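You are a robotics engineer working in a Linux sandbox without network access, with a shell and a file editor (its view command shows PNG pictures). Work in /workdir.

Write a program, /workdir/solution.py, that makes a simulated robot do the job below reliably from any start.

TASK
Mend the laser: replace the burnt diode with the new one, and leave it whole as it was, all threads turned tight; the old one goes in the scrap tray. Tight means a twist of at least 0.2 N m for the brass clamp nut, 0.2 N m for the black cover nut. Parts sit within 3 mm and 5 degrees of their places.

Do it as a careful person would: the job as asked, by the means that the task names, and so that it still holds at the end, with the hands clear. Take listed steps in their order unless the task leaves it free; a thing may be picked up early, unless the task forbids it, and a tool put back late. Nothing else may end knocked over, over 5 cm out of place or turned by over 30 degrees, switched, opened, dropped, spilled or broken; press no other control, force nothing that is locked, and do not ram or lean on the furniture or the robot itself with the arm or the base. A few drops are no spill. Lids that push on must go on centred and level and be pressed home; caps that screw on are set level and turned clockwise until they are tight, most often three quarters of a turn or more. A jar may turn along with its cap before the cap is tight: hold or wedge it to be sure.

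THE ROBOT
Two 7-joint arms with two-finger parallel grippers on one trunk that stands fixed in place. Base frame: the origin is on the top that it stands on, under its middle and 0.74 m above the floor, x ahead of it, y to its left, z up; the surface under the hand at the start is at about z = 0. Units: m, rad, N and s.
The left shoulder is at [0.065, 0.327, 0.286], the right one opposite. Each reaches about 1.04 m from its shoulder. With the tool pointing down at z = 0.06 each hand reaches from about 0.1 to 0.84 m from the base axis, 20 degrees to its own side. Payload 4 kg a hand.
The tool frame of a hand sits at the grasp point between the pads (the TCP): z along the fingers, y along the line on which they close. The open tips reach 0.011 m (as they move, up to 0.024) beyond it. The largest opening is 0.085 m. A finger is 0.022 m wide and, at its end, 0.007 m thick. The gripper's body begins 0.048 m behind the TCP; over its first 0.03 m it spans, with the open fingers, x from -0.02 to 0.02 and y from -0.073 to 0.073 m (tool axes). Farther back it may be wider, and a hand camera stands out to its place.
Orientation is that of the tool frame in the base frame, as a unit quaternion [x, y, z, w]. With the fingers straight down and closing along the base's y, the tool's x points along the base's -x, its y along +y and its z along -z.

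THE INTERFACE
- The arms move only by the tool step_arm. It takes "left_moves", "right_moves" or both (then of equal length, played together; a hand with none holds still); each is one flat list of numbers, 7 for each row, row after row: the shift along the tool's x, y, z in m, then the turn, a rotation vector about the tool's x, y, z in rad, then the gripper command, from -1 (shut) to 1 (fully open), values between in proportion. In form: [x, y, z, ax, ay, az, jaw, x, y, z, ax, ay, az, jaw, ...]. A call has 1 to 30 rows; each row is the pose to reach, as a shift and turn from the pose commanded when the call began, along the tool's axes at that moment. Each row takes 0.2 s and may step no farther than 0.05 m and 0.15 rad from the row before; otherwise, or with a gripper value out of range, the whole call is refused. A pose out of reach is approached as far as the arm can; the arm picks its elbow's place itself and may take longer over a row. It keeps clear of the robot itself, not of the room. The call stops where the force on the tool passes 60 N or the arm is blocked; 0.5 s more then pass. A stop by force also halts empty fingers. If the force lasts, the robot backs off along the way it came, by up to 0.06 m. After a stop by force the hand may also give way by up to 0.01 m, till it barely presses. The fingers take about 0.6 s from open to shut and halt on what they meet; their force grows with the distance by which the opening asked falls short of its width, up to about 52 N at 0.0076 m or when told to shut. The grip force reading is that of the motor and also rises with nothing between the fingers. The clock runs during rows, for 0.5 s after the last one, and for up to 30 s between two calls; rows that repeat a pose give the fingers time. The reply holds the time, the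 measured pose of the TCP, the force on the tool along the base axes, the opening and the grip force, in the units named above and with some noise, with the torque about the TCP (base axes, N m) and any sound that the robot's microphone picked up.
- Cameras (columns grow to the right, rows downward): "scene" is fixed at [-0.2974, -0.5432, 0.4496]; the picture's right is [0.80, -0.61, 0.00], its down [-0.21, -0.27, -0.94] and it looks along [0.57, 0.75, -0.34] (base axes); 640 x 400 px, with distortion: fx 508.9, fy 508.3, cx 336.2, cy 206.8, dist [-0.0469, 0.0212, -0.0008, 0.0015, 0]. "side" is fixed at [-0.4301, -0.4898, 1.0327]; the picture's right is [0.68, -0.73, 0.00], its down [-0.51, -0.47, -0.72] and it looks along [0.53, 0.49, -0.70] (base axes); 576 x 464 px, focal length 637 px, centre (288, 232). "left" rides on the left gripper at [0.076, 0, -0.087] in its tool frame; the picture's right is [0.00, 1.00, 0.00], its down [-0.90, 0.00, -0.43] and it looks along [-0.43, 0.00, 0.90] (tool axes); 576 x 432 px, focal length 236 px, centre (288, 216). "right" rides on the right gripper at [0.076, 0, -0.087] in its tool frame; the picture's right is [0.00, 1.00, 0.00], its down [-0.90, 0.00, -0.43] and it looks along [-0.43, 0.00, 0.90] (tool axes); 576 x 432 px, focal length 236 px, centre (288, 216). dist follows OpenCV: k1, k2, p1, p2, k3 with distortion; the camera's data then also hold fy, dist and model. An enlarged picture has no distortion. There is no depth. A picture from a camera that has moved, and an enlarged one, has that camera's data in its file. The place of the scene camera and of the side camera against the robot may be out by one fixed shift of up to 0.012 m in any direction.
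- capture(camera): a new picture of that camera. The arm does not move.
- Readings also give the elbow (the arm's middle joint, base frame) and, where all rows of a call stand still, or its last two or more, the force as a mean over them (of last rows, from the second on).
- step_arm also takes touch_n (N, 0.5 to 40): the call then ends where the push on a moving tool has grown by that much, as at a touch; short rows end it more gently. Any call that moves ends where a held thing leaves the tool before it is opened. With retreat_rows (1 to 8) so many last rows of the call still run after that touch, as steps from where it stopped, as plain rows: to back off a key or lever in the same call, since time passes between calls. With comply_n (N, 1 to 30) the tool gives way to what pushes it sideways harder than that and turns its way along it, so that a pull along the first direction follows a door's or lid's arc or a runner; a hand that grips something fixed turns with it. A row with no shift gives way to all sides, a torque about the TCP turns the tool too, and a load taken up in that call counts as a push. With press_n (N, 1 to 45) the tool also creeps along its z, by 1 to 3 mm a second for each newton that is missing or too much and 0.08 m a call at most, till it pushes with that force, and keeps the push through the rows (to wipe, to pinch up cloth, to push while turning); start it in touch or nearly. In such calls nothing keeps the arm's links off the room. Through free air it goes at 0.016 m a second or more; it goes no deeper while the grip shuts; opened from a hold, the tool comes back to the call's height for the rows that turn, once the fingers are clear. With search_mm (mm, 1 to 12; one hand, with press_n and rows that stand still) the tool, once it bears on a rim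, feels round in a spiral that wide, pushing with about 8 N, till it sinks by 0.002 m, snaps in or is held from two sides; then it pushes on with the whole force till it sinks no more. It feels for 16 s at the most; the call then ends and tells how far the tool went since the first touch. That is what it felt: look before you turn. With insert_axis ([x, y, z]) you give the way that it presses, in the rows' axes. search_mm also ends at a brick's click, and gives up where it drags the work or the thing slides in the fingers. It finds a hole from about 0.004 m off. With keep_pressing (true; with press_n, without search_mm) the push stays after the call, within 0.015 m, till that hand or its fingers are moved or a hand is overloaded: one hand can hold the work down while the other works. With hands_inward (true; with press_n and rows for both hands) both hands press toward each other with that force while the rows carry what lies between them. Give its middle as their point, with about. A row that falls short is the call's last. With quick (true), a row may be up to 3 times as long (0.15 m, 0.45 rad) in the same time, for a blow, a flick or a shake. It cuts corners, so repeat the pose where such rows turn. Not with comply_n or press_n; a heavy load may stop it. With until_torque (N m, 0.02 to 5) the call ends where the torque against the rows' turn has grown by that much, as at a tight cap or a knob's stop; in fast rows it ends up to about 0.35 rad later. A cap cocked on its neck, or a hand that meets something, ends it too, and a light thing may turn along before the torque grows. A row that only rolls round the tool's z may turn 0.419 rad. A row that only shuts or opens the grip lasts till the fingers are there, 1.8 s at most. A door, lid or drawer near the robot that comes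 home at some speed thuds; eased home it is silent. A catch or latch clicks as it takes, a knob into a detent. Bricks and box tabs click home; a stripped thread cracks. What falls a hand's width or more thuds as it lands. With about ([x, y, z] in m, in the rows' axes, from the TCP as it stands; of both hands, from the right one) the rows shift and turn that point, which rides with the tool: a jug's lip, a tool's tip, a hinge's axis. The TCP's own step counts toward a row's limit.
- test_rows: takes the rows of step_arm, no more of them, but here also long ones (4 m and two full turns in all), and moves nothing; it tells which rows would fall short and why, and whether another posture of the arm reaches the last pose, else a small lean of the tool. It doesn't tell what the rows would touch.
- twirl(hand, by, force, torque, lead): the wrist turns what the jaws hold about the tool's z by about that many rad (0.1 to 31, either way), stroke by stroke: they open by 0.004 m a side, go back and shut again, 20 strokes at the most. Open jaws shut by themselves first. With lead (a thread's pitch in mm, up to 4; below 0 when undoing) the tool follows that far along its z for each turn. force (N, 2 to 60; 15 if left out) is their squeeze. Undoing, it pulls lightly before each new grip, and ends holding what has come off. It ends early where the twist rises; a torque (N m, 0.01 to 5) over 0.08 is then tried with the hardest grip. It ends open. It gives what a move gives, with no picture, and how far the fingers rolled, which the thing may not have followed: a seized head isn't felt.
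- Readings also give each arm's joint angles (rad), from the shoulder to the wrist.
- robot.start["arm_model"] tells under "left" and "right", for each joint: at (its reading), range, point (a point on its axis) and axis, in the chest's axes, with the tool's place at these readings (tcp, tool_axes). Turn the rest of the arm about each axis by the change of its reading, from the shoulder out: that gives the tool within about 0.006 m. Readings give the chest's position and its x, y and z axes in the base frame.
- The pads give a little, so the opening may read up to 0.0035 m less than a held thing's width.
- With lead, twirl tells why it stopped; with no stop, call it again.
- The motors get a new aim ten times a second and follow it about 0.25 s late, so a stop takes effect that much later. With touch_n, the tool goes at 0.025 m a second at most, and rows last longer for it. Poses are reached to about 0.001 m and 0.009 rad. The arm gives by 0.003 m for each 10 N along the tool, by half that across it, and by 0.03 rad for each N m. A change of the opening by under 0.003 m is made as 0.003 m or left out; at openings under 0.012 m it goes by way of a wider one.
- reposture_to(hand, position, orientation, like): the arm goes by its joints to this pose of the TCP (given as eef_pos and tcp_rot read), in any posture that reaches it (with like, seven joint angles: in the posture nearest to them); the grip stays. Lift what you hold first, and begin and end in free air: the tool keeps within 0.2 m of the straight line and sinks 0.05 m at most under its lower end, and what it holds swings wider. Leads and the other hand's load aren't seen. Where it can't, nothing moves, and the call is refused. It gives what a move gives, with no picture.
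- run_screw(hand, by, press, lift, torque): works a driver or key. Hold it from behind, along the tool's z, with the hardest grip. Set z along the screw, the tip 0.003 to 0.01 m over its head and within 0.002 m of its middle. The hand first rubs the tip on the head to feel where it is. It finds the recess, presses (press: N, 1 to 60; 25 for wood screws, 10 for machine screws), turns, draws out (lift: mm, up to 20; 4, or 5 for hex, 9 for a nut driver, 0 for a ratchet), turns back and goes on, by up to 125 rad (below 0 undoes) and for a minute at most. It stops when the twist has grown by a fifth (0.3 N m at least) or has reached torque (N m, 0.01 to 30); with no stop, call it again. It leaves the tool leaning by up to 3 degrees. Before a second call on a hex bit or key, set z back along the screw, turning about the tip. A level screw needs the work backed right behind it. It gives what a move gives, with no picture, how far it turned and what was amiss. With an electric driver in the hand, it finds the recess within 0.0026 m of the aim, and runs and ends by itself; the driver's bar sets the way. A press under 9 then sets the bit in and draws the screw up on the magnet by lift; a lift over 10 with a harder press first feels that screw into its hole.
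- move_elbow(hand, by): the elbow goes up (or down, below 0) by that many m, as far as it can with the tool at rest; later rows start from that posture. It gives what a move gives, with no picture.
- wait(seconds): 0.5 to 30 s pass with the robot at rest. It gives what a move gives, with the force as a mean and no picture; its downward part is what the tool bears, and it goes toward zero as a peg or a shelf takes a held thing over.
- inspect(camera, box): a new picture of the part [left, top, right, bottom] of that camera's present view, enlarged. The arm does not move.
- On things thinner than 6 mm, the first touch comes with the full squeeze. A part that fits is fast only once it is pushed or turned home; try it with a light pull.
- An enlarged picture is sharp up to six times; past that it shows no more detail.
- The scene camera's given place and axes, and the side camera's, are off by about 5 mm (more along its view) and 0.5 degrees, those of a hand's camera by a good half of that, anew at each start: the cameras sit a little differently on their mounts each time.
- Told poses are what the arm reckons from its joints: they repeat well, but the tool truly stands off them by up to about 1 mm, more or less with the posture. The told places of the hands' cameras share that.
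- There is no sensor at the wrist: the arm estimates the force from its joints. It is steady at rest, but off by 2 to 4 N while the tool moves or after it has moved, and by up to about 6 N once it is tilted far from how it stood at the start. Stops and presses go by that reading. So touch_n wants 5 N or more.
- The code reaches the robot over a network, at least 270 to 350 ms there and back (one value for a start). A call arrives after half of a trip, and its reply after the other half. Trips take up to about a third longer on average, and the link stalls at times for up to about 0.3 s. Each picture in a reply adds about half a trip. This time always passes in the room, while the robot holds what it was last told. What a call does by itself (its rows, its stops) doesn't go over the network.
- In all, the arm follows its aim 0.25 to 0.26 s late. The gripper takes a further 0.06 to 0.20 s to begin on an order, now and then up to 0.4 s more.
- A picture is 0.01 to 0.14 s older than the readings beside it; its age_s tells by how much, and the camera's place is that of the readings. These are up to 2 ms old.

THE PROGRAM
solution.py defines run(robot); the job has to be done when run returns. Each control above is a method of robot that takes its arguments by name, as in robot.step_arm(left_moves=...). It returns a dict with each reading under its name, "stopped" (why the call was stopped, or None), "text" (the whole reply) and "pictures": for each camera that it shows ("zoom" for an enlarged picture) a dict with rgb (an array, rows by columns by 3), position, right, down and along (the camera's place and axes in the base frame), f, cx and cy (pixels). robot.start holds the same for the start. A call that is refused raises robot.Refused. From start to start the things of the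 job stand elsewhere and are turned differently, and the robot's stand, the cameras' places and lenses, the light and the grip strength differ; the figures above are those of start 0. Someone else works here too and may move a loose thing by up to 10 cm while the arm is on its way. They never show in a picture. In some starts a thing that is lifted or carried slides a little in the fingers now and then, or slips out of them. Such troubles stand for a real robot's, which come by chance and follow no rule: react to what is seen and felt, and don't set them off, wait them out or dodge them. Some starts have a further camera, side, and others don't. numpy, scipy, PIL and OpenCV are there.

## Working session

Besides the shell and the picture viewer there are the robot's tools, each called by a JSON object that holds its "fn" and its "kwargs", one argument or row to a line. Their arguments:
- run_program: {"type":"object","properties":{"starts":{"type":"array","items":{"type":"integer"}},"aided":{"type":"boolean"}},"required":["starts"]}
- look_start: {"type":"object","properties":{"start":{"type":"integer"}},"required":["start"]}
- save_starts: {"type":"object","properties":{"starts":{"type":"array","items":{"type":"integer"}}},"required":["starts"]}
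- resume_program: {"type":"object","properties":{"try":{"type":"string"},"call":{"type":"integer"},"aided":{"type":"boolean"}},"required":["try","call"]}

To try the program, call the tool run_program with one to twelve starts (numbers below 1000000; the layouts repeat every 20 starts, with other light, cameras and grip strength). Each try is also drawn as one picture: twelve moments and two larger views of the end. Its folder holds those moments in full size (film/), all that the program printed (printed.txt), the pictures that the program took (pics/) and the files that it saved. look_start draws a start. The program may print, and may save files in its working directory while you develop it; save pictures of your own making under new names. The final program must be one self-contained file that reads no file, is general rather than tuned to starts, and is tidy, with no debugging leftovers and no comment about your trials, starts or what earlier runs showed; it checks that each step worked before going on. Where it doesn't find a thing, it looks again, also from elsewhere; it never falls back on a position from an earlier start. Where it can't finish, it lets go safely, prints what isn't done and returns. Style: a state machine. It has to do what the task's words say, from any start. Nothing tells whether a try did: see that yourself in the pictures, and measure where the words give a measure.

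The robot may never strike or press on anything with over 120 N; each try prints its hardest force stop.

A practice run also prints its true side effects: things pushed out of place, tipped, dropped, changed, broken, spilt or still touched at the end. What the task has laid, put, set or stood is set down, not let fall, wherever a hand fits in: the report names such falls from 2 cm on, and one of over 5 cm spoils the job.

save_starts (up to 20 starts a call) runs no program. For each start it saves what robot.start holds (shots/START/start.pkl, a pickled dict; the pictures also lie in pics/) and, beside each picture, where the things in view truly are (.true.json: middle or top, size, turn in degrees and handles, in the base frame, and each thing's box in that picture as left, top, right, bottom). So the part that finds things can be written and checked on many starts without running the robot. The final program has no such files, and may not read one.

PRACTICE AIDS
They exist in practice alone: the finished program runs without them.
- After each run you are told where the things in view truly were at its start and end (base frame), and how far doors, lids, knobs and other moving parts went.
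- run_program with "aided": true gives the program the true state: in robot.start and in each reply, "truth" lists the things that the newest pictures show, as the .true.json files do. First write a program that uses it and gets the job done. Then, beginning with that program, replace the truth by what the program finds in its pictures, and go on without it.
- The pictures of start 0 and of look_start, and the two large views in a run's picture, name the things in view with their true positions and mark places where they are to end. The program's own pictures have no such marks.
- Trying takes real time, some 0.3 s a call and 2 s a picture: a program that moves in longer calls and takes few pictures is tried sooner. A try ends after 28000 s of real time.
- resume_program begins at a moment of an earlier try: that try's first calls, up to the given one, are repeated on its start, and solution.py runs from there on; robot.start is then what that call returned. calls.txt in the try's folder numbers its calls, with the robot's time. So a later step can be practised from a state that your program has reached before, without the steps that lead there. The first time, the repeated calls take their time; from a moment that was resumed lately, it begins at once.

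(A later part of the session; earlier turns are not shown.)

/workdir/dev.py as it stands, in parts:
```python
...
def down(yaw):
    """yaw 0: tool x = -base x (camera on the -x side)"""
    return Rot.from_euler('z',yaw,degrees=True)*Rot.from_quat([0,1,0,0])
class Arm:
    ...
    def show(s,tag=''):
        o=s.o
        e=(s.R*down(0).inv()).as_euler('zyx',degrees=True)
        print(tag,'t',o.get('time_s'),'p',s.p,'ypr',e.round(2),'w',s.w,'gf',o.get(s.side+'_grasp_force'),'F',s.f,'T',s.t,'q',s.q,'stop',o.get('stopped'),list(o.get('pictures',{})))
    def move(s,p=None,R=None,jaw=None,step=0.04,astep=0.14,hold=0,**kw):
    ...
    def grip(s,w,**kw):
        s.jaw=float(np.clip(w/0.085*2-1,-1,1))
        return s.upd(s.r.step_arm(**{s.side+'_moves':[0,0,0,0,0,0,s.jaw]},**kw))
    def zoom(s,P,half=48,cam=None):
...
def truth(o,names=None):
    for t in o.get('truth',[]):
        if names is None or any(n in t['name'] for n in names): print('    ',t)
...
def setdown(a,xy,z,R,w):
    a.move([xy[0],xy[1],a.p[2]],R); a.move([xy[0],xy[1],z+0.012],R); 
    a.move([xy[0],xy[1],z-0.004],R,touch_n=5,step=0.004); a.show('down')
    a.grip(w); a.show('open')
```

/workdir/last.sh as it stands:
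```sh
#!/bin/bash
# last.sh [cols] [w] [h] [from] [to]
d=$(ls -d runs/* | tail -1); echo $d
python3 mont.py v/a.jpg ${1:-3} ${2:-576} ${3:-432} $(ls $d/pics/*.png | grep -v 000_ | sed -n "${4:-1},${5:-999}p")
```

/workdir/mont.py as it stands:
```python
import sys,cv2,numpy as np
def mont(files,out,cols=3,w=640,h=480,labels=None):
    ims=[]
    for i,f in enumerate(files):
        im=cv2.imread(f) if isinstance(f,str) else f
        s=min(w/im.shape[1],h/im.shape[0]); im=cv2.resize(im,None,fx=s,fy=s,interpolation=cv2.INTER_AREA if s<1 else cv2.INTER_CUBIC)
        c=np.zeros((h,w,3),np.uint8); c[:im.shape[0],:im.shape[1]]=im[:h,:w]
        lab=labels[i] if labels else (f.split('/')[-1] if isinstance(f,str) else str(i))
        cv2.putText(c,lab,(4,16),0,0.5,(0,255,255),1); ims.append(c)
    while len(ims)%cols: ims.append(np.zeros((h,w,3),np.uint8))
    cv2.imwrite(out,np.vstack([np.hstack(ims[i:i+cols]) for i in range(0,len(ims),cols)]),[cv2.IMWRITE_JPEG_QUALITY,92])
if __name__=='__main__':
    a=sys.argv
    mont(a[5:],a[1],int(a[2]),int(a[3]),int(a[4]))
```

{"fn": "resume_program", "kwargs": {
  "try": "runs/004_start0",
  "call": 13,
  "aided": true
}}

```text
start 0: the program ran to its end; ended at 366 s after 64 calls; force stops 0; side effects: dl knob0 is still touched; picture: runs/005_start0/film.png
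truly, at the start (base frame, m): diode middle [0.314, -0.091, 0.008], turned -100.0 degrees; red laser cover middle [0.21, 0.12, 0.07], turned -90.0 degrees; black cover nut middle [0.21, 0.188, 0.11], turned -90.0 degrees; black cover nut middle [0.21, 0.052, 0.11], turned -90.0 degrees; scrap tray top [0.14, -0.095, 0.004], turned 117.0 degrees; laser leaflet middle [0.481, 0.195, 0.133], turned -95.0 degrees; diode keeper middle [0.346, -0.158, 0.01], turned -57.0 degrees; scrap tray middle [0.14, -0.095, 0.013], turned -63.0 degrees
truly, at the end (base frame, m): diode middle [0.314, -0.091, 0.008], turned -100.0 degrees; red laser cover middle [0.21, 0.12, 0.07], turned -90.0 degrees; black cover nut middle [0.21, 0.188, 0.15], turned 57.0 degrees; black cover nut middle [0.254, -0.225, 0.01], turned -99.0 degrees; scrap tray top [0.14, -0.095, 0.004], turned 117.0 degrees; laser leaflet middle [0.481, 0.195, 0.133], turned -95.0 degrees; scrap tray middle [0.14, -0.095, 0.013], turned -63.0 degrees; diode keeper middle [0.346, -0.158, 0.01], turned -57.0 degrees
 -0.08  0.14] w 0.0261 gf 51.8 F [-0.6  2.3 -7.7] T [ 0.1  -0.15  0.07] q [ 0.747  1.014 -1.164  1.401  0.937  1.325  1.662] stop None []
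open t 338.6 p [0.2093 0.1878 0.1326] ypr [26.96 -0.31  0.19] w 0.0351 gf 0.1 F [-0.1  0.2 -0.7] T [ 0.07 -0.16  0.04] q [ 0.749  1.014 -1.164  1.401  0.937  1.325  1.662] stop None []
back t 343.0 p [0.2097 0.1877 0.1319] ypr [130.82   0.26  -0.01] w 0.0351 gf 0.1 F [ 0.3  1.4 -1.2] T [-0.03 -0.12 -0.03] q [ 1.812  0.883  1.014  1.447 -0.77   1.239 -1.569] stop None []
grip t 344.4 p [0.2103 0.1876 0.1329] ypr [131.07   0.15  -0.06] w 0.0249 gf 52.1 F [ 1.1  1.8 -0.3] T [-0.01 -0.06  0.1 ] q [ 1.808  0.881  1.011  1.445 -0.766  1.241 -1.566] stop None []
roll -35.8 t 348.9 p [0.2094 0.1879 0.1339] ypr [27.29  0.03  0.11] w 0.0252 gf 51.9 F [-0.9 -1.2  2.1] T [ 0.26 -0.16 -0.09] q [ 0.747  1.016 -1.169  1.396  0.935  1.332  1.67 ] stop None []
pull t 349.9 p [0.2095 0.1879 0.1339] ypr [27.18  0.17  0.2 ] w 0.0249 gf 51.8 F [-0.7  0.3 -4.9] T [ 0.37 -0.05 -0.08] q [ 0.745  1.016 -1.169  1.398  0.934  1.328  1.67 ] stop None []
open t 352.2 p [0.2097 0.1881 0.1327] ypr [26.82  0.14  0.08] w 0.0348 gf 0.0 F [-0.5  0.3 -0.5] T [ 0.01 -0.2  -0.02] q [ 0.747  1.016 -1.166  1.398  0.934  1.326  1.663] stop None []
back t 356.5 p [0.2098 0.1878 0.1331] ypr [131.07   0.06   0.15] w 0.0348 gf 0.0 F [ 0.6  0.8 -0.6] T [ 0.   -0.05 -0.06] q [ 1.813  0.878  1.012  1.45  -0.766  1.234 -1.566] stop None []
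grip t 358.0 p [0.2101 0.1878 0.1328] ypr [131.33   0.16   0.2 ] w 0.0261 gf 51.4 F [1.2 0.9 0. ] T [-0.01  0.03 -0.06] q [ 1.81   0.878  1.009  1.45  -0.764  1.234 -1.562] stop None []
roll -40.3 t 362.4 p [0.2098 0.1877 0.134 ] ypr [26.96  0.25  0.06] w 0.0261 gf 52.4 F [-0.6 -0.1 -1.2] T [ 0.03 -0.04 -0.05] q [ 0.744  1.014 -1.166  1.395  0.929  1.328  1.672] stop None []
pull t 363.4 p [0.2102 0.1876 0.1372] ypr [26.71  0.25  0.06] w 0.0261 gf 51.3 F [ 1.2 -0.5 -1.9] T [ 0.16  0.14 -0.12] q [ 0.745  1.009 -1.164  1.391  0.922  1.333  1.672] stop None []
 t 365.1 p [0.2094 0.1875 0.1675] ypr [26.82  0.28  0.17] w 0.0261 gf 51.5 F [-0.2  1.7 -2.3] T [-0.16 -0.16  0.05] q [ 0.745  0.97  -1.185  1.351  0.885  1.388  1.698] stop None []
     {'name': 'black cover nut', 'centre': [0.21, 0.188, 0.15], 'size': [0.026, 0.026, 0.015], 'yaw': 57.0, 'tilt': 0, 'foot_top_z': [0.143, 0.158]}
     {'name': 'black cover nut', 'centre': [0.254, -0.225, 0.01], 'size': [0.026, 0.026, 0.015], 'yaw': -99.0, 'tilt': 37, 'foot_top_z': [-0.006, 0.026]}
```

```bash
cd /workdir; ./last.sh; cat $(ls -d runs/* | tail -1)/printed.txt
```

```text
runs/005_start0
 t 224.6 p [0.2093 0.0518 0.1889] ypr [0.   0.   0.23] w 0.0261 gf 51.6 F [-0.8 -0.6 -1.3] T [ 0.17 -0.15  0.  ] q [ 0.548  0.555 -0.963  1.789  0.517  1.068  1.445] stop None []
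down t 232.4 p [ 0.2521 -0.2187  0.0379] ypr [-0.23  0.69 -0.57] w 0.0261 gf 51.7 F [0.5 0.8 1.6] T [-0.18 -0.06 -0.02] q [-0.312  1.185 -1.499  2.529  1.379  1.218  0.974] stop None []
open t 233.7 p [ 0.2523 -0.2188  0.0379] ypr [-0.23  0.69 -0.57] w 0.0409 gf 0.1 F [0.5 0.8 1.8] T [-0.18 -0.06 -0.03] q [-0.312  1.185 -1.499  2.529  1.379  1.218  0.974] stop None []
 t 236.1 p [ 0.25   -0.2199  0.3498] ypr [0.34 0.12 0.23] w 0.0409 gf 0.0 F [ 1.  -0.1 -0.5] T [ 0.11 -0.07  0.  ] q [-0.654  0.796 -2.297  1.89   0.579  1.801  1.478] stop None []
     {'name': 'black cover nut', 'centre': [0.21, 0.188, 0.11], 'size': [0.026, 0.026, 0.015], 'yaw': -90.0, 'tilt': 0, 'foot_top_z': [0.103, 0.118]}
     {'name': 'black cover nut', 'centre': [0.254, -0.225, 0.01], 'size': [0.026, 0.026, 0.015], 'yaw': -99.0, 'tilt': 37, 'foot_top_z': [-0.006, 0.026]}
 t 240.1 p [0.211  0.1877 0.1985] ypr [-90.16  -0.24  -0.24] w 0.0409 gf 0.0 F [1.7 1.6 0.1] T [-0.22  0.01  0.09] q [ 0.857  0.787 -0.857  1.3    0.59   1.314 -0.143] stop None []
 t 243.8 p [0.2103 0.1872 0.2003] ypr [159.96   0.34   0.06] w 0.0409 gf 0.1 F [ 1.7  0.3 -0.6] T [-0.02  0.2   0.  ] q [ 1.072  0.661 -0.382  1.314  0.243  1.21  -1.817] stop None []
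 t 245.2 p [0.2102 0.1887 0.1599] ypr [159.96  -0.34  -0.06] w 0.0409 gf 0.0 F [-1.   0.9 -0.3] T [ 0.01 -0.2  -0.04] q [ 1.087  0.703 -0.361  1.375  0.265  1.108 -1.838] stop None []
 t 246.8 p [0.2097 0.1878 0.1269] ypr [159.96   0.21   0.15] w 0.0409 gf 0.1 F [ 2.6 -0.9  0.3] T [ 0.18  0.3  -0.02] q [ 1.075  0.745 -0.372  1.422  0.288  1.026 -1.855] stop None []
grip t 248.1 p [0.21   0.1879 0.1274] ypr [160.08   0.05   0.36] w 0.0255 gf 51.6 F [ 2.6 -0.4  0.2] T [0.25 0.23 0.01] q [ 1.075  0.744 -0.372  1.422  0.288  1.025 -1.855] stop None []
roll -4.8 t 253.3 p [0.2099 0.1878 0.1284] ypr [72.5   0.02 -0.16] w 0.0252 gf 51.8 F [-0.4  0.7 -1.1] T [-0.09 -0.08 -0.01] q [ 0.707  1.19  -1.445  1.398  1.173  1.522  2.339] stop None []
pull t 254.3 p [0.2099 0.1878 0.1284] ypr [72.43  0.09 -0.07] w 0.0252 gf 51.8 F [-0.1  2.1 -8.7] T [-0.05 -0.1  -0.03] q [ 0.705  1.19  -1.443  1.398  1.171  1.518  2.337] stop None []
open t 256.7 p [0.2099 0.1879 0.1286] ypr [72.43  0.   -0.  ] w 0.0348 gf 0.0 F [ 0.7  0.4 -1.4] T [-0.09 -0.01 -0.01] q [ 0.707  1.189 -1.443  1.398  1.171  1.518  2.337] stop None []
back t 261.7 p [0.2108 0.1879 0.1284] ypr [137.69  -0.04   0.11] w 0.0348 gf 0.1 F [ 1.5  0.9 -0.2] T [-0.14  0.09 -0.03] q [ 1.808  0.883  1.002  1.454 -0.766  1.222 -1.449] stop None []
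grip t 262.9 p [0.2097 0.1883 0.1285] ypr [138.06   0.11   0.04] w 0.0252 gf 51.8 F [ 1.8  0.8 -0.6] T [-0.09  0.21 -0.05] q [ 1.806  0.881  0.998  1.452 -0.764  1.223 -1.447] stop None []
roll -9.1 t 267.2 p [0.21   0.1881 0.1293] ypr [27.07  0.05  0.22] w 0.0252 gf 51.5 F [0.7 1.4 0.3] T [-0.02 -0.09  0.06] q [ 0.737  1.042 -1.203  1.401  0.972  1.346  1.646] stop None []
pull t 268.2 p [0.21   0.1881 0.1294] ypr [27.18 -0.06  0.25] w 0.0252 gf 52.3 F [ 0.8  3.9 -6.2] T [0.01 0.04 0.09] q [ 0.737  1.04  -1.201  1.403  0.972  1.342  1.646] stop None []
open t 270.6 p [0.21   0.1882 0.1295] ypr [27.07  0.08  0.33] w 0.0348 gf 0.0 F [1.3 1.1 0.4] T [0.   0.06 0.06] q [ 0.737  1.04  -1.201  1.405  0.972  1.34   1.646] stop None []
back t 274.9 p [0.2096 0.1883 0.1298] ypr [131.84   0.12   0.3 ] w 0.0348 gf 0.2 F [ 0.3  0.7 -0.3] T [-0.1  -0.03  0.05] q [ 1.827  0.901  1.052  1.456 -0.806  1.248 -1.524] stop None []
grip t 276.3 p [0.2099 0.188  0.1296] ypr [132.2    0.12   0.3 ] w 0.0261 gf 51.4 F [-1.   0.3  0.2] T [-0.12 -0.11  0.01] q [ 1.826  0.901  1.049  1.456 -0.805  1.248 -1.52 ] stop None []
roll -13.5 t 280.8 p [0.2099 0.1879 0.1302] ypr [25.65  0.03  0.11] w 0.0261 gf 51.9 F [ 0.3  2.  -0.7] T [-0.22  0.21  0.03] q [ 0.733  1.054 -1.229  1.4    0.991  1.363  1.609] stop None []
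pull t 281.8 p [0.2099 0.1879 0.1302] ypr [25.65  0.03  0.11] w 0.0261 gf 51.3 F [ 1.3  2.3 -4.2] T [-0.14  0.23  0.02] q [ 0.733  1.054 -1.227  1.4    0.991  1.363  1.611] stop None []
open t 284.3 p [0.2099 0.188  0.1303] ypr [25.65  0.03  0.11] w 0.0351 gf 0.0 F [ 1.4  1.9 -0.6] T [-0.2   0.2   0.02] q [ 0.733  1.054 -1.227  1.4    0.991  1.361  1.609] stop None []
back t 288.8 p [0.2095 0.1883 0.1295] ypr [132.82   0.16   0.2 ] w 0.0351 gf 0.1 F [ 0.9 -0.2  0.1] T [ 0.24 -0.06 -0.03] q [ 1.824  0.901  1.044  1.452 -0.799  1.248 -1.515] stop None []
grip t 290.2 p [0.21   0.1879 0.1296] ypr [132.71   0.01   0.26] w 0.0252 gf 51.6 F [1.1 0.7 0.4] T [ 0.21 -0.01 -0.05] q [ 1.824  0.899  1.044  1.454 -0.798  1.246 -1.515] stop None []
roll -17.9 t 294.6 p [0.2097 0.188  0.1305] ypr [26.02 -0.09  0.14] w 0.0252 gf 52.4 F [ 0.6  0.1 -1.2] T [ 0.01  0.05 -0.05] q [ 0.764  0.984 -1.098  1.401  0.883  1.283  1.679] stop None []
pull t 295.7 p [0.2097 0.188  0.1305] ypr [25.88 -0.05 -0.22] w 0.0252 gf 51.8 F [ 1.   2.2 -8.5] T [-0.05  0.01 -0.07] q [ 0.768  0.983 -1.093  1.398  0.88   1.288  1.677] stop None []
open t 298.0 p [0.2097 0.188  0.1306] ypr [25.77  0.25  0.06] w 0.0348 gf 0.1 F [ 0.9 -0.1 -0.9] T [-0.01  0.02 -0.01] q [ 0.763  0.984 -1.096  1.401  0.878  1.281  1.679] stop None []
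back t 302.4 p [0.2099 0.1885 0.1312] ypr [128.66  -0.15   0.31] w 0.0348 gf 0.0 F [0.7 0.1 0.2] T [ 0.05 -0.05 -0.03] q [ 1.831  0.901  1.058  1.454 -0.805  1.25  -1.581] stop None []
grip t 303.7 p [0.2098 0.188  0.1308] ypr [129.07  -0.1    0.21] w 0.0261 gf 52.1 F [ 0.3 -0.4  1.1] T [ 0.    0.08 -0.08] q [ 1.829  0.901  1.054  1.454 -0.801  1.251 -1.58 ] stop None []
roll -22.4 t 308.1 p [0.2099 0.1881 0.1316] ypr [25.65  0.14  0.09] w 0.0261 gf 52.2 F [-0.3 -1.3  0.7] T [ 0.29 -0.17 -0.03] q [ 0.737  1.042 -1.208  1.396  0.97   1.351  1.625] stop None []
pull t 309.1 p [0.2099 0.1881 0.1316] ypr [25.77  0.14  0.09] w 0.0261 gf 52.3 F [-0.2  0.7 -4.5] T [ 0.28 -0.11 -0.04] q [ 0.737  1.04  -1.206  1.396  0.969  1.351  1.625] stop None []
open t 311.4 p [0.2099 0.1881 0.1316] ypr [25.65  0.14  0.09] w 0.0351 gf 0.0 F [ 0.  -0.4  0.2] T [ 0.26 -0.09 -0.05] q [ 0.737  1.04  -1.206  1.396  0.969  1.351  1.625] stop None []
back t 315.8 p [0.2096 0.1884 0.1313] ypr [131.69  -0.04   0.36] w 0.0351 gf 0.1 F [ 0.   0.5 -0.3] T [ 0.   -0.05 -0.01] q [ 1.817  0.883  1.016  1.454 -0.773  1.229 -1.552] stop None []
grip t 317.2 p [0.2102 0.1878 0.1311] ypr [131.84  -0.09   0.21] w 0.0252 gf 51.8 F [-0.5 -0.7 -0.1] T [ 0.01 -0.16 -0.01] q [ 1.813  0.881  1.012  1.454 -0.77   1.23  -1.548] stop None []
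roll -26.9 t 321.6 p [0.2093 0.1879 0.1319] ypr [26.96 -0.08  0.14] w 0.0252 gf 51.9 F [0.5 1.8 0. ] T [-0.04  0.21 -0.02] q [ 0.747  1.014 -1.162  1.403  0.937  1.321  1.662] stop None []
pull t 322.6 p [0.2093 0.188  0.1319] ypr [26.82 -0.2   0.16] w 0.0252 gf 52.3 F [ 1.4  3.1 -7.3] T [ 0.01  0.22 -0.03] q [ 0.749  1.012 -1.161  1.403  0.935  1.321  1.66 ] stop None []
open t 325.1 p [0.2093 0.188  0.1319] ypr [26.82 -0.2   0.16] w 0.0348 gf 0.1 F [ 1.7  1.4 -0.2] T [-0.04  0.23 -0.05] q [ 0.749  1.012 -1.159  1.403  0.935  1.321  1.66 ] stop None []
back t 329.5 p [0.21   0.1878 0.1319] ypr [130.97  -0.1    0.21] w 0.0348 gf 0.1 F [ 0.6  0.5 -0.2] T [-0.12 -0.13  0.02] q [ 1.815  0.881  1.014  1.454 -0.77   1.23  -1.564] stop None []
grip t 330.8 p [0.21   0.1877 0.1317] ypr [131.33  -0.05   0.1 ] w 0.0261 gf 52.2 F [0.8 0.2 0.1] T [-0.1   0.07 -0.01] q [ 1.813  0.881  1.011  1.452 -0.766  1.23  -1.562] stop None []
roll -31.3 t 335.1 p [0.2093 0.1878 0.1325] ypr [27.07 -0.08  0.14] w 0.0261 gf 51.9 F [-1.5  1.1 -0.7] T [ 0.01 -0.12  0.04] q [ 0.747  1.016 -1.166  1.401  0.939  1.326  1.66 ] stop None []
pull t 336.1 p [0.2093 0.1878 0.1326] ypr [27.07 -0.08  0.14] w 0.0261 gf 51.8 F [-0.6  2.3 -7.7] T [ 0.1  -0.15  0.07] q [ 0.747  1.014 -1.164  1.401  0.937  1.325  1.662] stop None []
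open t 338.6 p [0.2093 0.1878 0.1326] ypr [26.96 -0.31  0.19] w 0.0351 gf 0.1 F [-0.1  0.2 -0.7] T [ 0.07 -0.16  0.04] q [ 0.749  1.014 -1.164  1.401  0.937  1.325  1.662] stop None []
back t 343.0 p [0.2097 0.1877 0.1319] ypr [130.82   0.26  -0.01] w 0.0351 gf 0.1 F [ 0.3  1.4 -1.2] T [-0.03 -0.12 -0.03] q [ 1.812  0.883  1.014  1.447 -0.77   1.239 -1.569] stop None []
grip t 344.4 p [0.2103 0.1876 0.1329] ypr [131.07   0.15  -0.06] w 0.0249 gf 52.1 F [ 1.1  1.8 -0.3] T [-0.01 -0.06  0.1 ] q [ 1.808  0.881  1.011  1.445 -0.766  1.241 -1.566] stop None []
roll -35.8 t 348.9 p [0.2094 0.1879 0.1339] ypr [27.29  0.03  0.11] w 0.0252 gf 51.9 F [-0.9 -1.2  2.1] T [ 0.26 -0.16 -0.09] q [ 0.747  1.016 -1.169  1.396  0.935  1.332  1.67 ] stop None []
pull t 349.9 p [0.2095 0.1879 0.1339] ypr [27.18  0.17  0.2 ] w 0.0249 gf 51.8 F [-0.7  0.3 -4.9] T [ 0.37 -0.05 -0.08] q [ 0.745  1.016 -1.169  1.398  0.934  1.328  1.67 ] stop None []
open t 352.2 p [0.2097 0.1881 0.1327] ypr [26.82  0.14  0.08] w 0.0348 gf 0.0 F [-0.5  0.3 -0.5] T [ 0.01 -0.2  -0.02] q [ 0.747  1.016 -1.166  1.398  0.934  1.326  1.663] stop None []
back t 356.5 p [0.2098 0.1878 0.1331] ypr [131.07   0.06   0.15] w 0.0348 gf 0.0 F [ 0.6  0.8 -0.6] T [ 0.   -0.05 -0.06] q [ 1.813  0.878  1.012  1.45  -0.766  1.234 -1.566] stop None []
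grip t 358.0 p [0.2101 0.1878 0.1328] ypr [131.33   0.16   0.2 ] w 0.0261 gf 51.4 F [1.2 0.9 0. ] T [-0.01  0.03 -0.06] q [ 1.81   0.878  1.009  1.45  -0.764  1.234 -1.562] stop None []
roll -40.3 t 362.4 p [0.2098 0.1877 0.134 ] ypr [26.96  0.25  0.06] w 0.0261 gf 52.4 F [-0.6 -0.1 -1.2] T [ 0.03 -0.04 -0.05] q [ 0.744  1.014 -1.166  1.395  0.929  1.328  1.672] stop None []
pull t 363.4 p [0.2102 0.1876 0.1372] ypr [26.71  0.25  0.06] w 0.0261 gf 51.3 F [ 1.2 -0.5 -1.9] T [ 0.16  0.14 -0.12] q [ 0.745  1.009 -1.164  1.391  0.922  1.333  1.672] stop None []
 t 365.1 p [0.2094 0.1875 0.1675] ypr [26.82  0.28  0.17] w 0.0261 gf 51.5 F [-0.2  1.7 -2.3] T [-0.16 -0.16  0.05] q [ 0.745  0.97  -1.185  1.351  0.885  1.388  1.698] stop None []
     {'name': 'black cover nut', 'centre': [0.21, 0.188, 0.15], 'size': [0.026, 0.026, 0.015], 'yaw': 57.0, 'tilt': 0, 'foot_top_z': [0.143, 0.158]}
     {'name': 'black cover nut', 'centre': [0.254, -0.225, 0.01], 'size': [0.026, 0.026, 0.015], 'yaw': -99.0, 'tilt': 37, 'foot_top_z': [-0.006, 0.026]}
```

```bash
cd /workdir; cat > solution.py <<'EOF'
import sys,time; sys.path.insert(0,'/workdir')
from dev import *
def run(robot):
    a=Arm(robot,'right')
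    a.move([0.21,0.188,0.19],down(0))
    setdown(a,[0.36,-0.30],0.024,down(0),0.04)
    a.zoom([0.36,-0.30,0.01])
    a.move([0.36,-0.30,0.1],down(0)); a.zoom([0.36,-0.30,0.01])
    a.move([0.4,-0.25,0.4],down(0)); 
    truth(robot.capture(camera='right'),['nut'])
    a.move([0.21,0.12,0.2],down(-90),jaw=-0.2); robot.capture(camera='right')
    a.move([0.21,0.12,0.13],down(-90),step=0.015); a.show()
    a.grip(0); a.show('grip')
    robot.capture(camera='right')
    a.move([0.21,0.12,0.15],down(-90),step=0.005); a.show()
    a.move([0.21,0.12,0.25],down(-90),step=0.02); a.show()
    truth(a.zoom([0.21,0.12,0.1],110,'scene'),['cover','shield'])
    setdown(a,[0.50,-0.22],0.116,down(-90),0.04)
    a.move([0.50,-0.22,0.25],down(-90));
    a.move([0.21,0.12,0.25],down(-90));  truth(robot.capture(camera='right'))
    a.move([0.21,0.12,0.17],down(0));  robot.capture(camera='right')
    a.zoom([0.21,0.12,0.06],60,'scene'); a.zoom([0.21,0.12,0.06],60,'side')
EOF
```

```text
(no output)
```

{"fn": "resume_program", "kwargs": {
  "try": "runs/005_start0",
  "call": 63,
  "aided": true
}}

```text
start 0: the program ran to its end; ended at 383 s after 32 calls; force stops 1, the hardest at 60 N; side effects: none; picture: runs/006_start0/film.png
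truly, at the start (base frame, m): diode middle [0.314, -0.091, 0.008], turned -100.0 degrees; red laser cover middle [0.21, 0.12, 0.07], turned -90.0 degrees; black cover nut middle [0.21, 0.188, 0.11], turned -90.0 degrees; black cover nut middle [0.21, 0.052, 0.11], turned -90.0 degrees; scrap tray top [0.14, -0.095, 0.004], turned 117.0 degrees; laser leaflet middle [0.481, 0.195, 0.133], turned -95.0 degrees; diode keeper middle [0.346, -0.158, 0.01], turned -57.0 degrees; scrap tray middle [0.14, -0.095, 0.013], turned -63.0 degrees
truly, at the end (base frame, m): diode middle [0.314, -0.091, 0.008], turned -100.0 degrees; copper heat shield middle [0.211, 0.12, 0.056], turned -89.0 degrees; red laser cover middle [0.214, 0.117, 0.076], turned -86.0 degrees; black cover nut middle [0.21, 0.188, 0.115], turned -149.0 degrees; black cover nut middle [0.254, -0.225, 0.01], turned -99.0 degrees; scrap tray top [0.14, -0.095, 0.004], turned 117.0 degrees; scrap tray middle [0.14, -0.095, 0.013], turned -63.0 degrees; laser leaflet middle [0.481, 0.195, 0.133], turned -95.0 degrees; diode keeper middle [0.346, -0.158, 0.01], turned -57.0 degrees
-0.12 -0.12] q [ 1.119  0.555 -0.197  1.634  0.129  0.974  0.208] stop stopped in row 3 (right hand): the force on the tool passed its limit at 60 N (the readings are from after the stop); the commanded pose is now the measured one []
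     {'name': 'copper heat shield', 'centre': [0.21, 0.12, 0.056], 'size': [0.109, 0.097, 0.083], 'yaw': -90.0, 'tilt': 0, 'foot_top_z': [0.014, 0.097]}
     {'name': 'red laser cover', 'centre': [0.21, 0.118, 0.079], 'size': [0.17, 0.116, 0.111], 'yaw': -90.0, 'tilt': 6, 'foot_top_z': [0.015, 0.143]}
     {'name': 'black cover nut', 'centre': [0.21, 0.188, 0.115], 'size': [0.026, 0.026, 0.015], 'yaw': -150.0, 'tilt': 0, 'foot_top_z': [0.108, 0.123]}
     {'name': 'black cover nut', 'centre': [0.254, -0.225, 0.01], 'size': [0.026, 0.026, 0.015], 'yaw': -99.0, 'tilt': 37, 'foot_top_z': [-0.006, 0.026]}
down t 370.0 p [ 0.4994 -0.2191  0.113 ] ypr [-90.    -0.08  -0.24] w 0.0 gf 42.3 F [0.1 0.2 1.1] T [ 0.13 -0.17  0.09] q [ 0.138  0.578 -0.162  1.763  0.127  0.81   1.21 ] stop None []
open t 371.4 p [ 0.4995 -0.2192  0.113 ] ypr [-90.    -0.08  -0.24] w 0.04 gf 0.1 F [0.  0.2 1.2] T [ 0.13 -0.19  0.09] q [ 0.138  0.578 -0.162  1.763  0.127  0.81   1.21 ] stop None []
     {'name': 'diode', 'centre': [0.314, -0.091, 0.008], 'size': [0.05, 0.016, 0.016], 'yaw': -100.0, 'tilt': 75, 'foot_top_z': [-0.002, 0.018]}
     {'name': 'copper heat shield', 'centre': [0.211, 0.12, 0.056], 'size': [0.109, 0.097, 0.083], 'yaw': -89.0, 'tilt': 0, 'foot_top_z': [0.014, 0.097]}
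     {'name': 'red laser cover', 'centre': [0.214, 0.117, 0.076], 'size': [0.17, 0.116, 0.111], 'yaw': -86.0, 'tilt': 5, 'foot_top_z': [0.014, 0.139]}
     {'name': 'black cover nut', 'centre': [0.21, 0.188, 0.115], 'size': [0.026, 0.026, 0.015], 'yaw': -149.0, 'tilt': 0, 'foot_top_z': [0.108, 0.123]}
     {'name': 'black cover nut', 'centre': [0.254, -0.225, 0.01], 'size': [0.026, 0.026, 0.015], 'yaw': -99.0, 'tilt': 37, 'foot_top_z': [-0.006, 0.026]}
     {'name': 'scrap tray', 'top': [0.14, -0.095, 0.004], 'size': [0.098, 0.078], 'yaw': 117.0}
     {'name': 'laser leaflet', 'centre': [0.481, 0.195, 0.133], 'size': [0.42, 0.193, 0.265], 'yaw': -95.0, 'tilt': 0, 'foot_top_z': [0.0, 0.265]}
     {'name': 'scrap tray', 'centre': [0.14, -0.095, 0.013], 'size': [0.11, 0.09, 0.025], 'yaw': -63.0, 'tilt': 0, 'foot_top_z': [0.0, 0.025]}
     {'name': 'diode keeper', 'centre': [0.346, -0.158, 0.01], 'size': [0.08, 0.1, 0.02], 'yaw': -57.0, 'tilt': 0, 'foot_top_z': [0.0, 0.02]}
```

```bash
cd /workdir; ./last.sh; head -c 1500 $(ls -d runs/* | tail -1)/printed.txt
```

```text
runs/006_start0
down t 342.9 p [0.2223 0.1541 0.1331] ypr [-1.86  8.17 22.46] w 0.0 gf 41.9 F [1.4 0.5 1.2] T [-0.01  0.    0.16] q [ 0.374  0.852 -1.133  1.859  0.866  0.639  1.279] stop stopped in row 2 (right hand): the force on the tool changed by as much as was asked; the commanded pose now lies on the row's line, as far along as the tool got []
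open t 344.4 p [0.222  0.1573 0.1372] ypr [-1.9   8.28 22.69] w 0.0415 gf 0.0 F [1.2 4.8 6.6] T [ 0.08 -0.2  -0.05] q [ 0.375  0.852 -1.138  1.848  0.86   0.648  1.283] stop None []
     {'name': 'black cover nut', 'centre': [0.21, 0.188, 0.115], 'size': [0.026, 0.026, 0.015], 'yaw': -151.0, 'tilt': 0, 'foot_top_z': [0.108, 0.123]}
     {'name': 'black cover nut', 'centre': [0.254, -0.225, 0.01], 'size': [0.026, 0.026, 0.015], 'yaw': -99.0, 'tilt': 37, 'foot_top_z': [-0.006, 0.026]}
 t 358.0 p [0.2104 0.1193 0.1303] ypr [-90.     0.24  -0.08] w 0.0339 gf 0.0 F [-0.7  0.7  1.9] T [-0.11 -0.05  0.07] q [ 1.117  0.592 -0.19   1.667  0.129  0.899  0.215] stop None []
grip t 359.5 p [0.2101 0.1194 0.1307] ypr [-90.    -0.08  -0.24] w 0.0139 gf 51.8 F [-0.1 -0.2  7.3] T [-0.63  0.04 -0.05] q [ 1.126  0.592 -0.185  1.663  0.136  0.902  0.206] stop None []
 t 361.7 p [0.2099 0.1205 0.1414] ypr [-90.08   0.08  -0.4 ] w 0.0139 gf 51.2 F [  1.8   6.9 -19.5] T [ 0.01  0.03 -0.07] q [ 1.122  0.579 -0.192  1.646  0.131  0.935  0.208] stop None []
 t 363.1 p [0.21   0.1184 0.1567] ypr [-90.16  -0.08  -0.41] w 0.0139 gf 52.3 F [ 1.2 -1.8 -1.9] T [ 0.13 -0.12 -0
```

View /workdir/v/a.jpg

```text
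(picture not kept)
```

```bash
cd /workdir; tail -3 runs/005_start0/calls.txt; cat > solution.py <<'EOF'
import sys,time; sys.path.insert(0,'/workdir')
from dev import *
def run(robot):
    a=Arm(robot,'right')
    a.move([0.21,0.188,0.19],down(0))
    setdown(a,[0.36,-0.30],0.024,down(0),0.04)
    a.move([0.36,-0.30,0.25],down(0)); 
    a.move([0.21,0.12,0.2],down(-90),jaw=-0.2);
    a.move([0.21,0.12,0.13],down(-90),step=0.015); a.show()
    a.grip(0); a.show('grip')
    a.move([0.21,0.12,0.15],down(-90),step=0.005); a.show()
    a.move([0.21,0.12,0.25],down(-90),step=0.02); a.show()
    setdown(a,[0.50,-0.25],0.116,down(-90),0.04)
    a.move([0.50,-0.25,0.25],down(-90));
    a.move([0.21,0.12,0.2],down(-90));  truth(robot.capture(camera='right'),['shield','nut','cover'])
    a.move([0.21,0.12,0.17],down(0));  robot.capture(camera='right')
    a.zoom([0.21,0.12,0.06],70,'side')
EOF
```

```text
75 363.4 s step_arm
76 365.1 s step_arm
77 365.4 s inspect
```

{"fn": "resume_program", "kwargs": {
  "try": "runs/005_start0",
  "call": 76,
  "aided": true
}}

```text
start 0: the program ran to its end; ended at 407 s after 22 calls; force stops 0; side effects: none; picture: runs/007_start0/film.png
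truly, at the start (base frame, m): diode middle [0.314, -0.091, 0.008], turned -100.0 degrees; red laser cover middle [0.21, 0.12, 0.07], turned -90.0 degrees; black cover nut middle [0.21, 0.188, 0.11], turned -90.0 degrees; black cover nut middle [0.21, 0.052, 0.11], turned -90.0 degrees; scrap tray top [0.14, -0.095, 0.004], turned 117.0 degrees; laser leaflet middle [0.481, 0.195, 0.133], turned -95.0 degrees; diode keeper middle [0.346, -0.158, 0.01], turned -57.0 degrees; scrap tray middle [0.14, -0.095, 0.013], turned -63.0 degrees
truly, at the end (base frame, m): diode middle [0.314, -0.091, 0.008], turned -100.0 degrees; copper heat shield middle [0.21, 0.12, 0.056], turned -90.0 degrees; red laser cover middle [0.501, -0.25, 0.056], turned -90.0 degrees; black cover nut middle [0.36, -0.3, 0.008], turned 46.0 degrees; black cover nut middle [0.254, -0.225, 0.01], turned -99.0 degrees; scrap tray top [0.14, -0.095, 0.004], turned 117.0 degrees; scrap tray middle [0.14, -0.095, 0.013], turned -63.0 degrees; laser leaflet middle [0.481, 0.195, 0.133], turned -95.0 degrees; diode keeper middle [0.346, -0.158, 0.01], turned -57.0 degrees
down t 374.0 p [ 0.3601 -0.2995  0.0241] ypr [ 0.    0.34 -0.11] w 0.0252 gf 51.9 F [0.9 0.  0.9] T [-0.02 -0.03 -0.08] q [-0.672  1.038 -1.218  2.3    1.346  0.979  1.681] stop stopped in row 5 (right hand): the force on the tool changed by as much as was asked; the commanded pose now lies on the row's line, as far along as the tool got []
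open t 375.3 p [ 0.36   -0.2994  0.0241] ypr [ 0.    0.34 -0.11] w 0.0397 gf 0.1 F [1.  0.2 0.2] T [-0.02 -0.04 -0.07] q [-0.672  1.038 -1.216  2.3    1.346  0.977  1.681] stop None []
 t 382.6 p [0.21   0.12   0.1307] ypr [-89.92  -0.08   0.24] w 0.0336 gf 0.1 F [ 1.4 -0.1  1.8] T [0.24 0.03 0.07] q [ 0.939  0.635 -0.482  1.663  0.353  0.927  0.017] stop None []
grip t 384.1 p [0.21   0.1197 0.131 ] ypr [-89.92  -0.16   0.32] w 0.0139 gf 51.3 F [ 1.4 -0.7  4.3] T [-0.27  0.23  0.1 ] q [ 0.937  0.634 -0.483  1.665  0.353  0.925  0.019] stop None []
 t 385.8 p [0.2104 0.1206 0.15  ] ypr [-90.4    0.08  -0.08] w 0.0139 gf 52.2 F [ 1.3  0.9 -3.9] T [-0.09  0.06  0.07] q [ 0.93   0.613 -0.494  1.632  0.332  0.986  0.03 ] stop None []
 t 387.9 p [0.2102 0.1198 0.2501] ypr [-89.92   0.24  -0.08] w 0.0139 gf 51.7 F [ 1.4  0.7 -6.3] T [-0.01  0.02 -0.04] q [ 0.904  0.499 -0.539  1.464  0.26   1.253  0.103] stop None []
down t 394.7 p [ 0.4998 -0.2497  0.117 ] ypr [-90.08  -0.08   0.08] w 0.0139 gf 51.6 F [ 1.8  0.2 -1.1] T [0.23 0.37 0.14] q [-0.051  0.579 -0.333  1.778  0.246  0.82   1.168] stop stopped in row 4 (right hand): the force on the tool changed by as much as was asked; the commanded pose now lies on the row's line, as far along as the tool got []
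open t 396.2 p [ 0.5001 -0.2504  0.1172] ypr [-90.08  -0.08   0.24] w 0.0403 gf 0.0 F [ 2.  -0.5  0.7] T [0.03 0.15 0.03] q [-0.052  0.581 -0.333  1.777  0.244  0.822  1.171] stop None []
     {'name': 'copper heat shield', 'centre': [0.21, 0.12, 0.056], 'size': [0.109, 0.097, 0.083], 'yaw': -90.0, 'tilt': 0, 'foot_top_z': [0.014, 0.097]}
     {'name': 'red laser cover', 'centre': [0.501, -0.25, 0.056], 'size': [0.17, 0.116, 0.111], 'yaw': -90.0, 'tilt': 0, 'foot_top_z': [0.0, 0.111]}
     {'name': 'black cover nut', 'centre': [0.36, -0.3, 0.008], 'size': [0.026, 0.026, 0.015], 'yaw': 46.0, 'tilt': 0, 'foot_top_z': [0.0, 0.015]}
     {'name': 'black cover nut', 'centre': [0.254, -0.225, 0.01], 'size': [0.026, 0.026, 0.015], 'yaw': -99.0, 'tilt': 37, 'foot_top_z': [-0.006, 0.026]}
```

```bash
cd /workdir; ./last.sh 2; tail -1 $(ls -d runs/* | tail -1)/calls.txt
```

```text
runs/007_start0
98 406.5 s inspect
```

View /workdir/v/a.jpg

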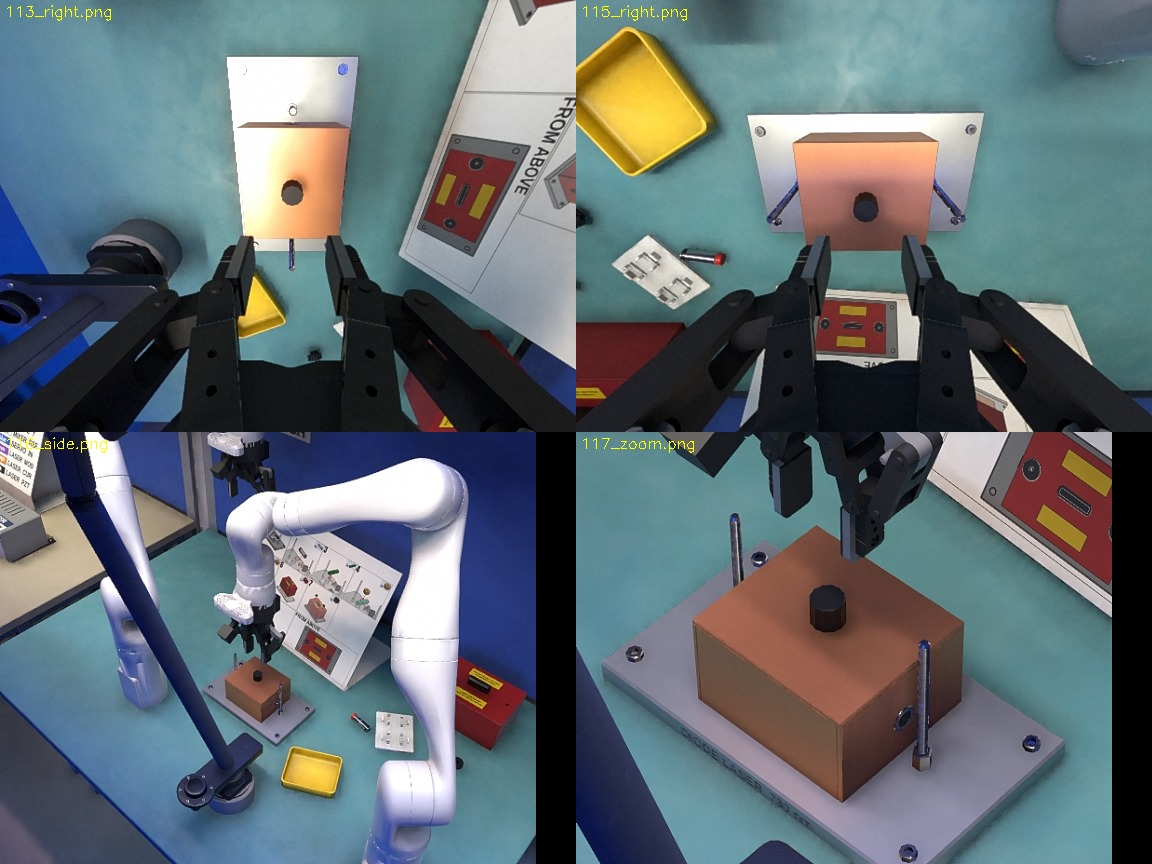

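```bash
cd /workdir; cat > solution.py <<'EOF'
import sys,time; sys.path.insert(0,'/workdir')
from dev import *
def run(robot):
    a=Arm(robot,'right')
    a.move([0.21,0.12,0.16],down(-90),jaw=-0.2)
    a.move([0.21,0.12,0.125],down(-90),step=0.015); 
    a.move([0.21,0.12,0.1],down(-90),step=0.005,touch_n=5); a.show()
    a.move([0.21,0.12,a.p[2]+0.004],down(-90)); a.show()
    a.grip(0); a.show('grip')
    a.move([0.21,0.12,0.15],down(-90),step=0.005); a.show()
    a.move([0.21,0.12,0.22],down(-90),step=0.02); a.show()
    a.move([0.25,-0.1,0.22],down(-90));
    setdown(a,[0.43,-0.42],0.094,down(-90),0.04)
    a.move([0.43,-0.42,0.25],down(-90));
    a.move([0.21,0.12,0.17],down(-90),jaw=1);  truth(robot.capture(camera='right'),['shield','clamp','diode','grat'])
    a.zoom([0.21,0.12,0.04],85)
    a.move([0.25,0.12,0.15],down(0));  a.zoom([0.21,0.12,0.04],100)
    a.move([0.286,0.12,0.15],down(0));  a.zoom([0.21,0.12,0.04],100)
    a.zoom([0.21,0.12,0.04],53,'side'); truth(a.zoom([0.21,0.12,0.04],53,'scene'),['clamp','diode','grat'])
EOF
```

```text
(no output)
```

{"fn": "resume_program", "kwargs": {
  "try": "runs/007_start0",
  "call": 98,
  "aided": true
}}

```text
start 0: the program ran to its end; ended at 448 s after 24 calls; force stops 0; side effects: none; picture: runs/008_start0/film.png
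truly, at the start (base frame, m): diode middle [0.314, -0.091, 0.008], turned -100.0 degrees; red laser cover middle [0.21, 0.12, 0.07], turned -90.0 degrees; black cover nut middle [0.21, 0.188, 0.11], turned -90.0 degrees; black cover nut middle [0.21, 0.052, 0.11], turned -90.0 degrees; scrap tray top [0.14, -0.095, 0.004], turned 117.0 degrees; laser leaflet middle [0.481, 0.195, 0.133], turned -95.0 degrees; diode keeper middle [0.346, -0.158, 0.01], turned -57.0 degrees; scrap tray middle [0.14, -0.095, 0.013], turned -63.0 degrees
truly, at the end (base frame, m): diode middle [0.314, -0.091, 0.008], turned -100.0 degrees; green clamp bar middle [0.202, 0.136, 0.054], turned -90.0 degrees; copper heat shield middle [0.43, -0.42, 0.042], turned -90.0 degrees; red laser cover middle [0.501, -0.251, 0.056], turned -90.0 degrees; brass clamp nut middle [0.199, 0.136, 0.066], turned -90.0 degrees; black cover nut middle [0.36, -0.3, 0.008], turned 30.0 degrees; burnt diode middle [0.228, 0.136, 0.042], turned -90.0 degrees; scrap tray top [0.14, -0.095, 0.004], turned 117.0 degrees; laser leaflet middle [0.481, 0.195, 0.133], turned -95.0 degrees; scrap tray middle [0.14, -0.095, 0.013], turned -63.0 degrees; diode keeper middle [0.346, -0.158, 0.01], turned -57.0 degrees
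 -0.16  -0.49] w 0.02 gf 51.3 F [0.9 0.6 0. ] T [ 0.05 -0.27 -0.02] q [ 0.981  0.668 -0.421  1.681  0.342  0.873  0.026] stop None []
 t 421.1 p [0.2108 0.1198 0.15  ] ypr [-89.84   0.24  -0.08] w 0.02 gf 51.9 F [ 1.7  0.1 -3.6] T [ 0.02  0.17 -0.03] q [ 0.951  0.604 -0.454  1.634  0.3    0.979  0.066] stop None []
 t 422.7 p [0.2093 0.12   0.2199] ypr [-89.92   0.     0.16] w 0.02 gf 52.0 F [ 0.1 -0.2 -3.2] T [ 0.13 -0.04  0.02] q [ 0.937  0.517 -0.485  1.527  0.253  1.159  0.103] stop None []
down t 431.5 p [ 0.4305 -0.4197  0.092 ] ypr [-89.92  -0.08   0.08] w 0.02 gf 51.6 F [0.  1.7 0.5] T [-0.06 -0.16  0.08] q [-0.26   0.49  -0.023  2.03   0.016  0.62   1.798] stop None []
open t 433.8 p [ 0.4295 -0.421   0.0904] ypr [-89.92   0.     0.16] w 0.04 gf 0.0 F [ 0.8  0.4 -0.4] T [ 0.17 -0.12  0.06] q [-0.265  0.494 -0.024  2.033  0.016  0.616  1.803] stop None []
     {'name': 'diode', 'centre': [0.314, -0.091, 0.008], 'size': [0.05, 0.016, 0.016], 'yaw': -100.0, 'tilt': 75, 'foot_top_z': [-0.002, 0.018]}
     {'name': 'green clamp bar', 'centre': [0.202, 0.136, 0.054], 'size': [0.016, 0.068, 0.009], 'yaw': -90.0, 'tilt': 0, 'foot_top_z': [0.05, 0.059]}
     {'name': 'copper heat shield', 'centre': [0.43, -0.42, 0.042], 'size': [0.109, 0.097, 0.083], 'yaw': -90.0, 'tilt': 0, 'foot_top_z': [0.0, 0.083]}
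     {'name': 'brass clamp nut', 'centre': [0.199, 0.136, 0.066], 'size': [0.026, 0.026, 0.015], 'yaw': -90.0, 'tilt': 0, 'foot_top_z': [0.059, 0.074]}
     {'name': 'burnt diode', 'centre': [0.228, 0.136, 0.042], 'size': [0.05, 0.016, 0.016], 'yaw': -90.0, 'tilt': 0, 'foot_top_z': [0.034, 0.05]}
     {'name': 'diode keeper', 'centre': [0.346, -0.158, 0.01], 'size': [0.08, 0.1, 0.02], 'yaw': -57.0, 'tilt': 0, 'foot_top_z': [0.0, 0.02]}
     {'name': 'diode', 'centre': [0.314, -0.091, 0.008], 'size': [0.05, 0.016, 0.016], 'yaw': -100.0, 'tilt': 75, 'foot_top_z': [-0.002, 0.018]}
     {'name': 'green clamp bar', 'centre': [0.202, 0.136, 0.054], 'size': [0.016, 0.068, 0.009], 'yaw': -90.0, 'tilt': 0, 'foot_top_z': [0.05, 0.059]}
     {'name': 'brass clamp nut', 'centre': [0.199, 0.136, 0.066], 'size': [0.026, 0.026, 0.015], 'yaw': -90.0, 'tilt': 0, 'foot_top_z': [0.059, 0.074]}
     {'name': 'burnt diode', 'centre': [0.228, 0.136, 0.042], 'size': [0.05, 0.016, 0.016], 'yaw': -90.0, 'tilt': 0, 'foot_top_z': [0.034, 0.05]}
     {'name': 'diode keeper', 'centre': [0.346, -0.158, 0.01], 'size': [0.08, 0.1, 0.02], 'yaw': -57.0, 'tilt': 0, 'foot_top_z': [0.0, 0.02]}
```

```bash
cd /workdir; d=$(ls -d runs/* | tail -1); python3 mont.py v/a.jpg 3 640 480 $(ls $d/pics/*zoom.png); tail -1 $d/calls.txt; head -6 $d/printed.txt | cut -c1-150
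```

```text
122 447.9 s inspect
 t 416.1 p [0.2102 0.12   0.1021] ypr [-90.    -0.08   0.24] w 0.0345 gf 0.2 F [0.1 0.8 1.9] T [-0.17 -0.16  0.12] q [ 0.976  0.67  -0.421  1.695  0.3
 t 417.1 p [0.2095 0.1196 0.1057] ypr [-90.    -0.16  -0.49] w 0.0345 gf 0.0 F [ 0.7  0.2 -0.2] T [ 0.1  -0.1  -0.06] q [ 0.981  0.668 -0.421  1.682  
grip t 418.4 p [0.2095 0.1196 0.106 ] ypr [-90.    -0.16  -0.49] w 0.02 gf 51.3 F [0.9 0.6 0. ] T [ 0.05 -0.27 -0.02] q [ 0.981  0.668 -0.421  1.681  
 t 421.1 p [0.2108 0.1198 0.15  ] ypr [-89.84   0.24  -0.08] w 0.02 gf 51.9 F [ 1.7  0.1 -3.6] T [ 0.02  0.17 -0.03] q [ 0.951  0.604 -0.454  1.634  0
 t 422.7 p [0.2093 0.12   0.2199] ypr [-89.92   0.     0.16] w 0.02 gf 52.0 F [ 0.1 -0.2 -3.2] T [ 0.13 -0.04  0.02] q [ 0.937  0.517 -0.485  1.527  0
down t 431.5 p [ 0.4305 -0.4197  0.092 ] ypr [-89.92  -0.08   0.08] w 0.02 gf 51.6 F [0.  1.7 0.5] T [-0.06 -0.16  0.08] q [-0.26   0.49  -0.023  2.03
```

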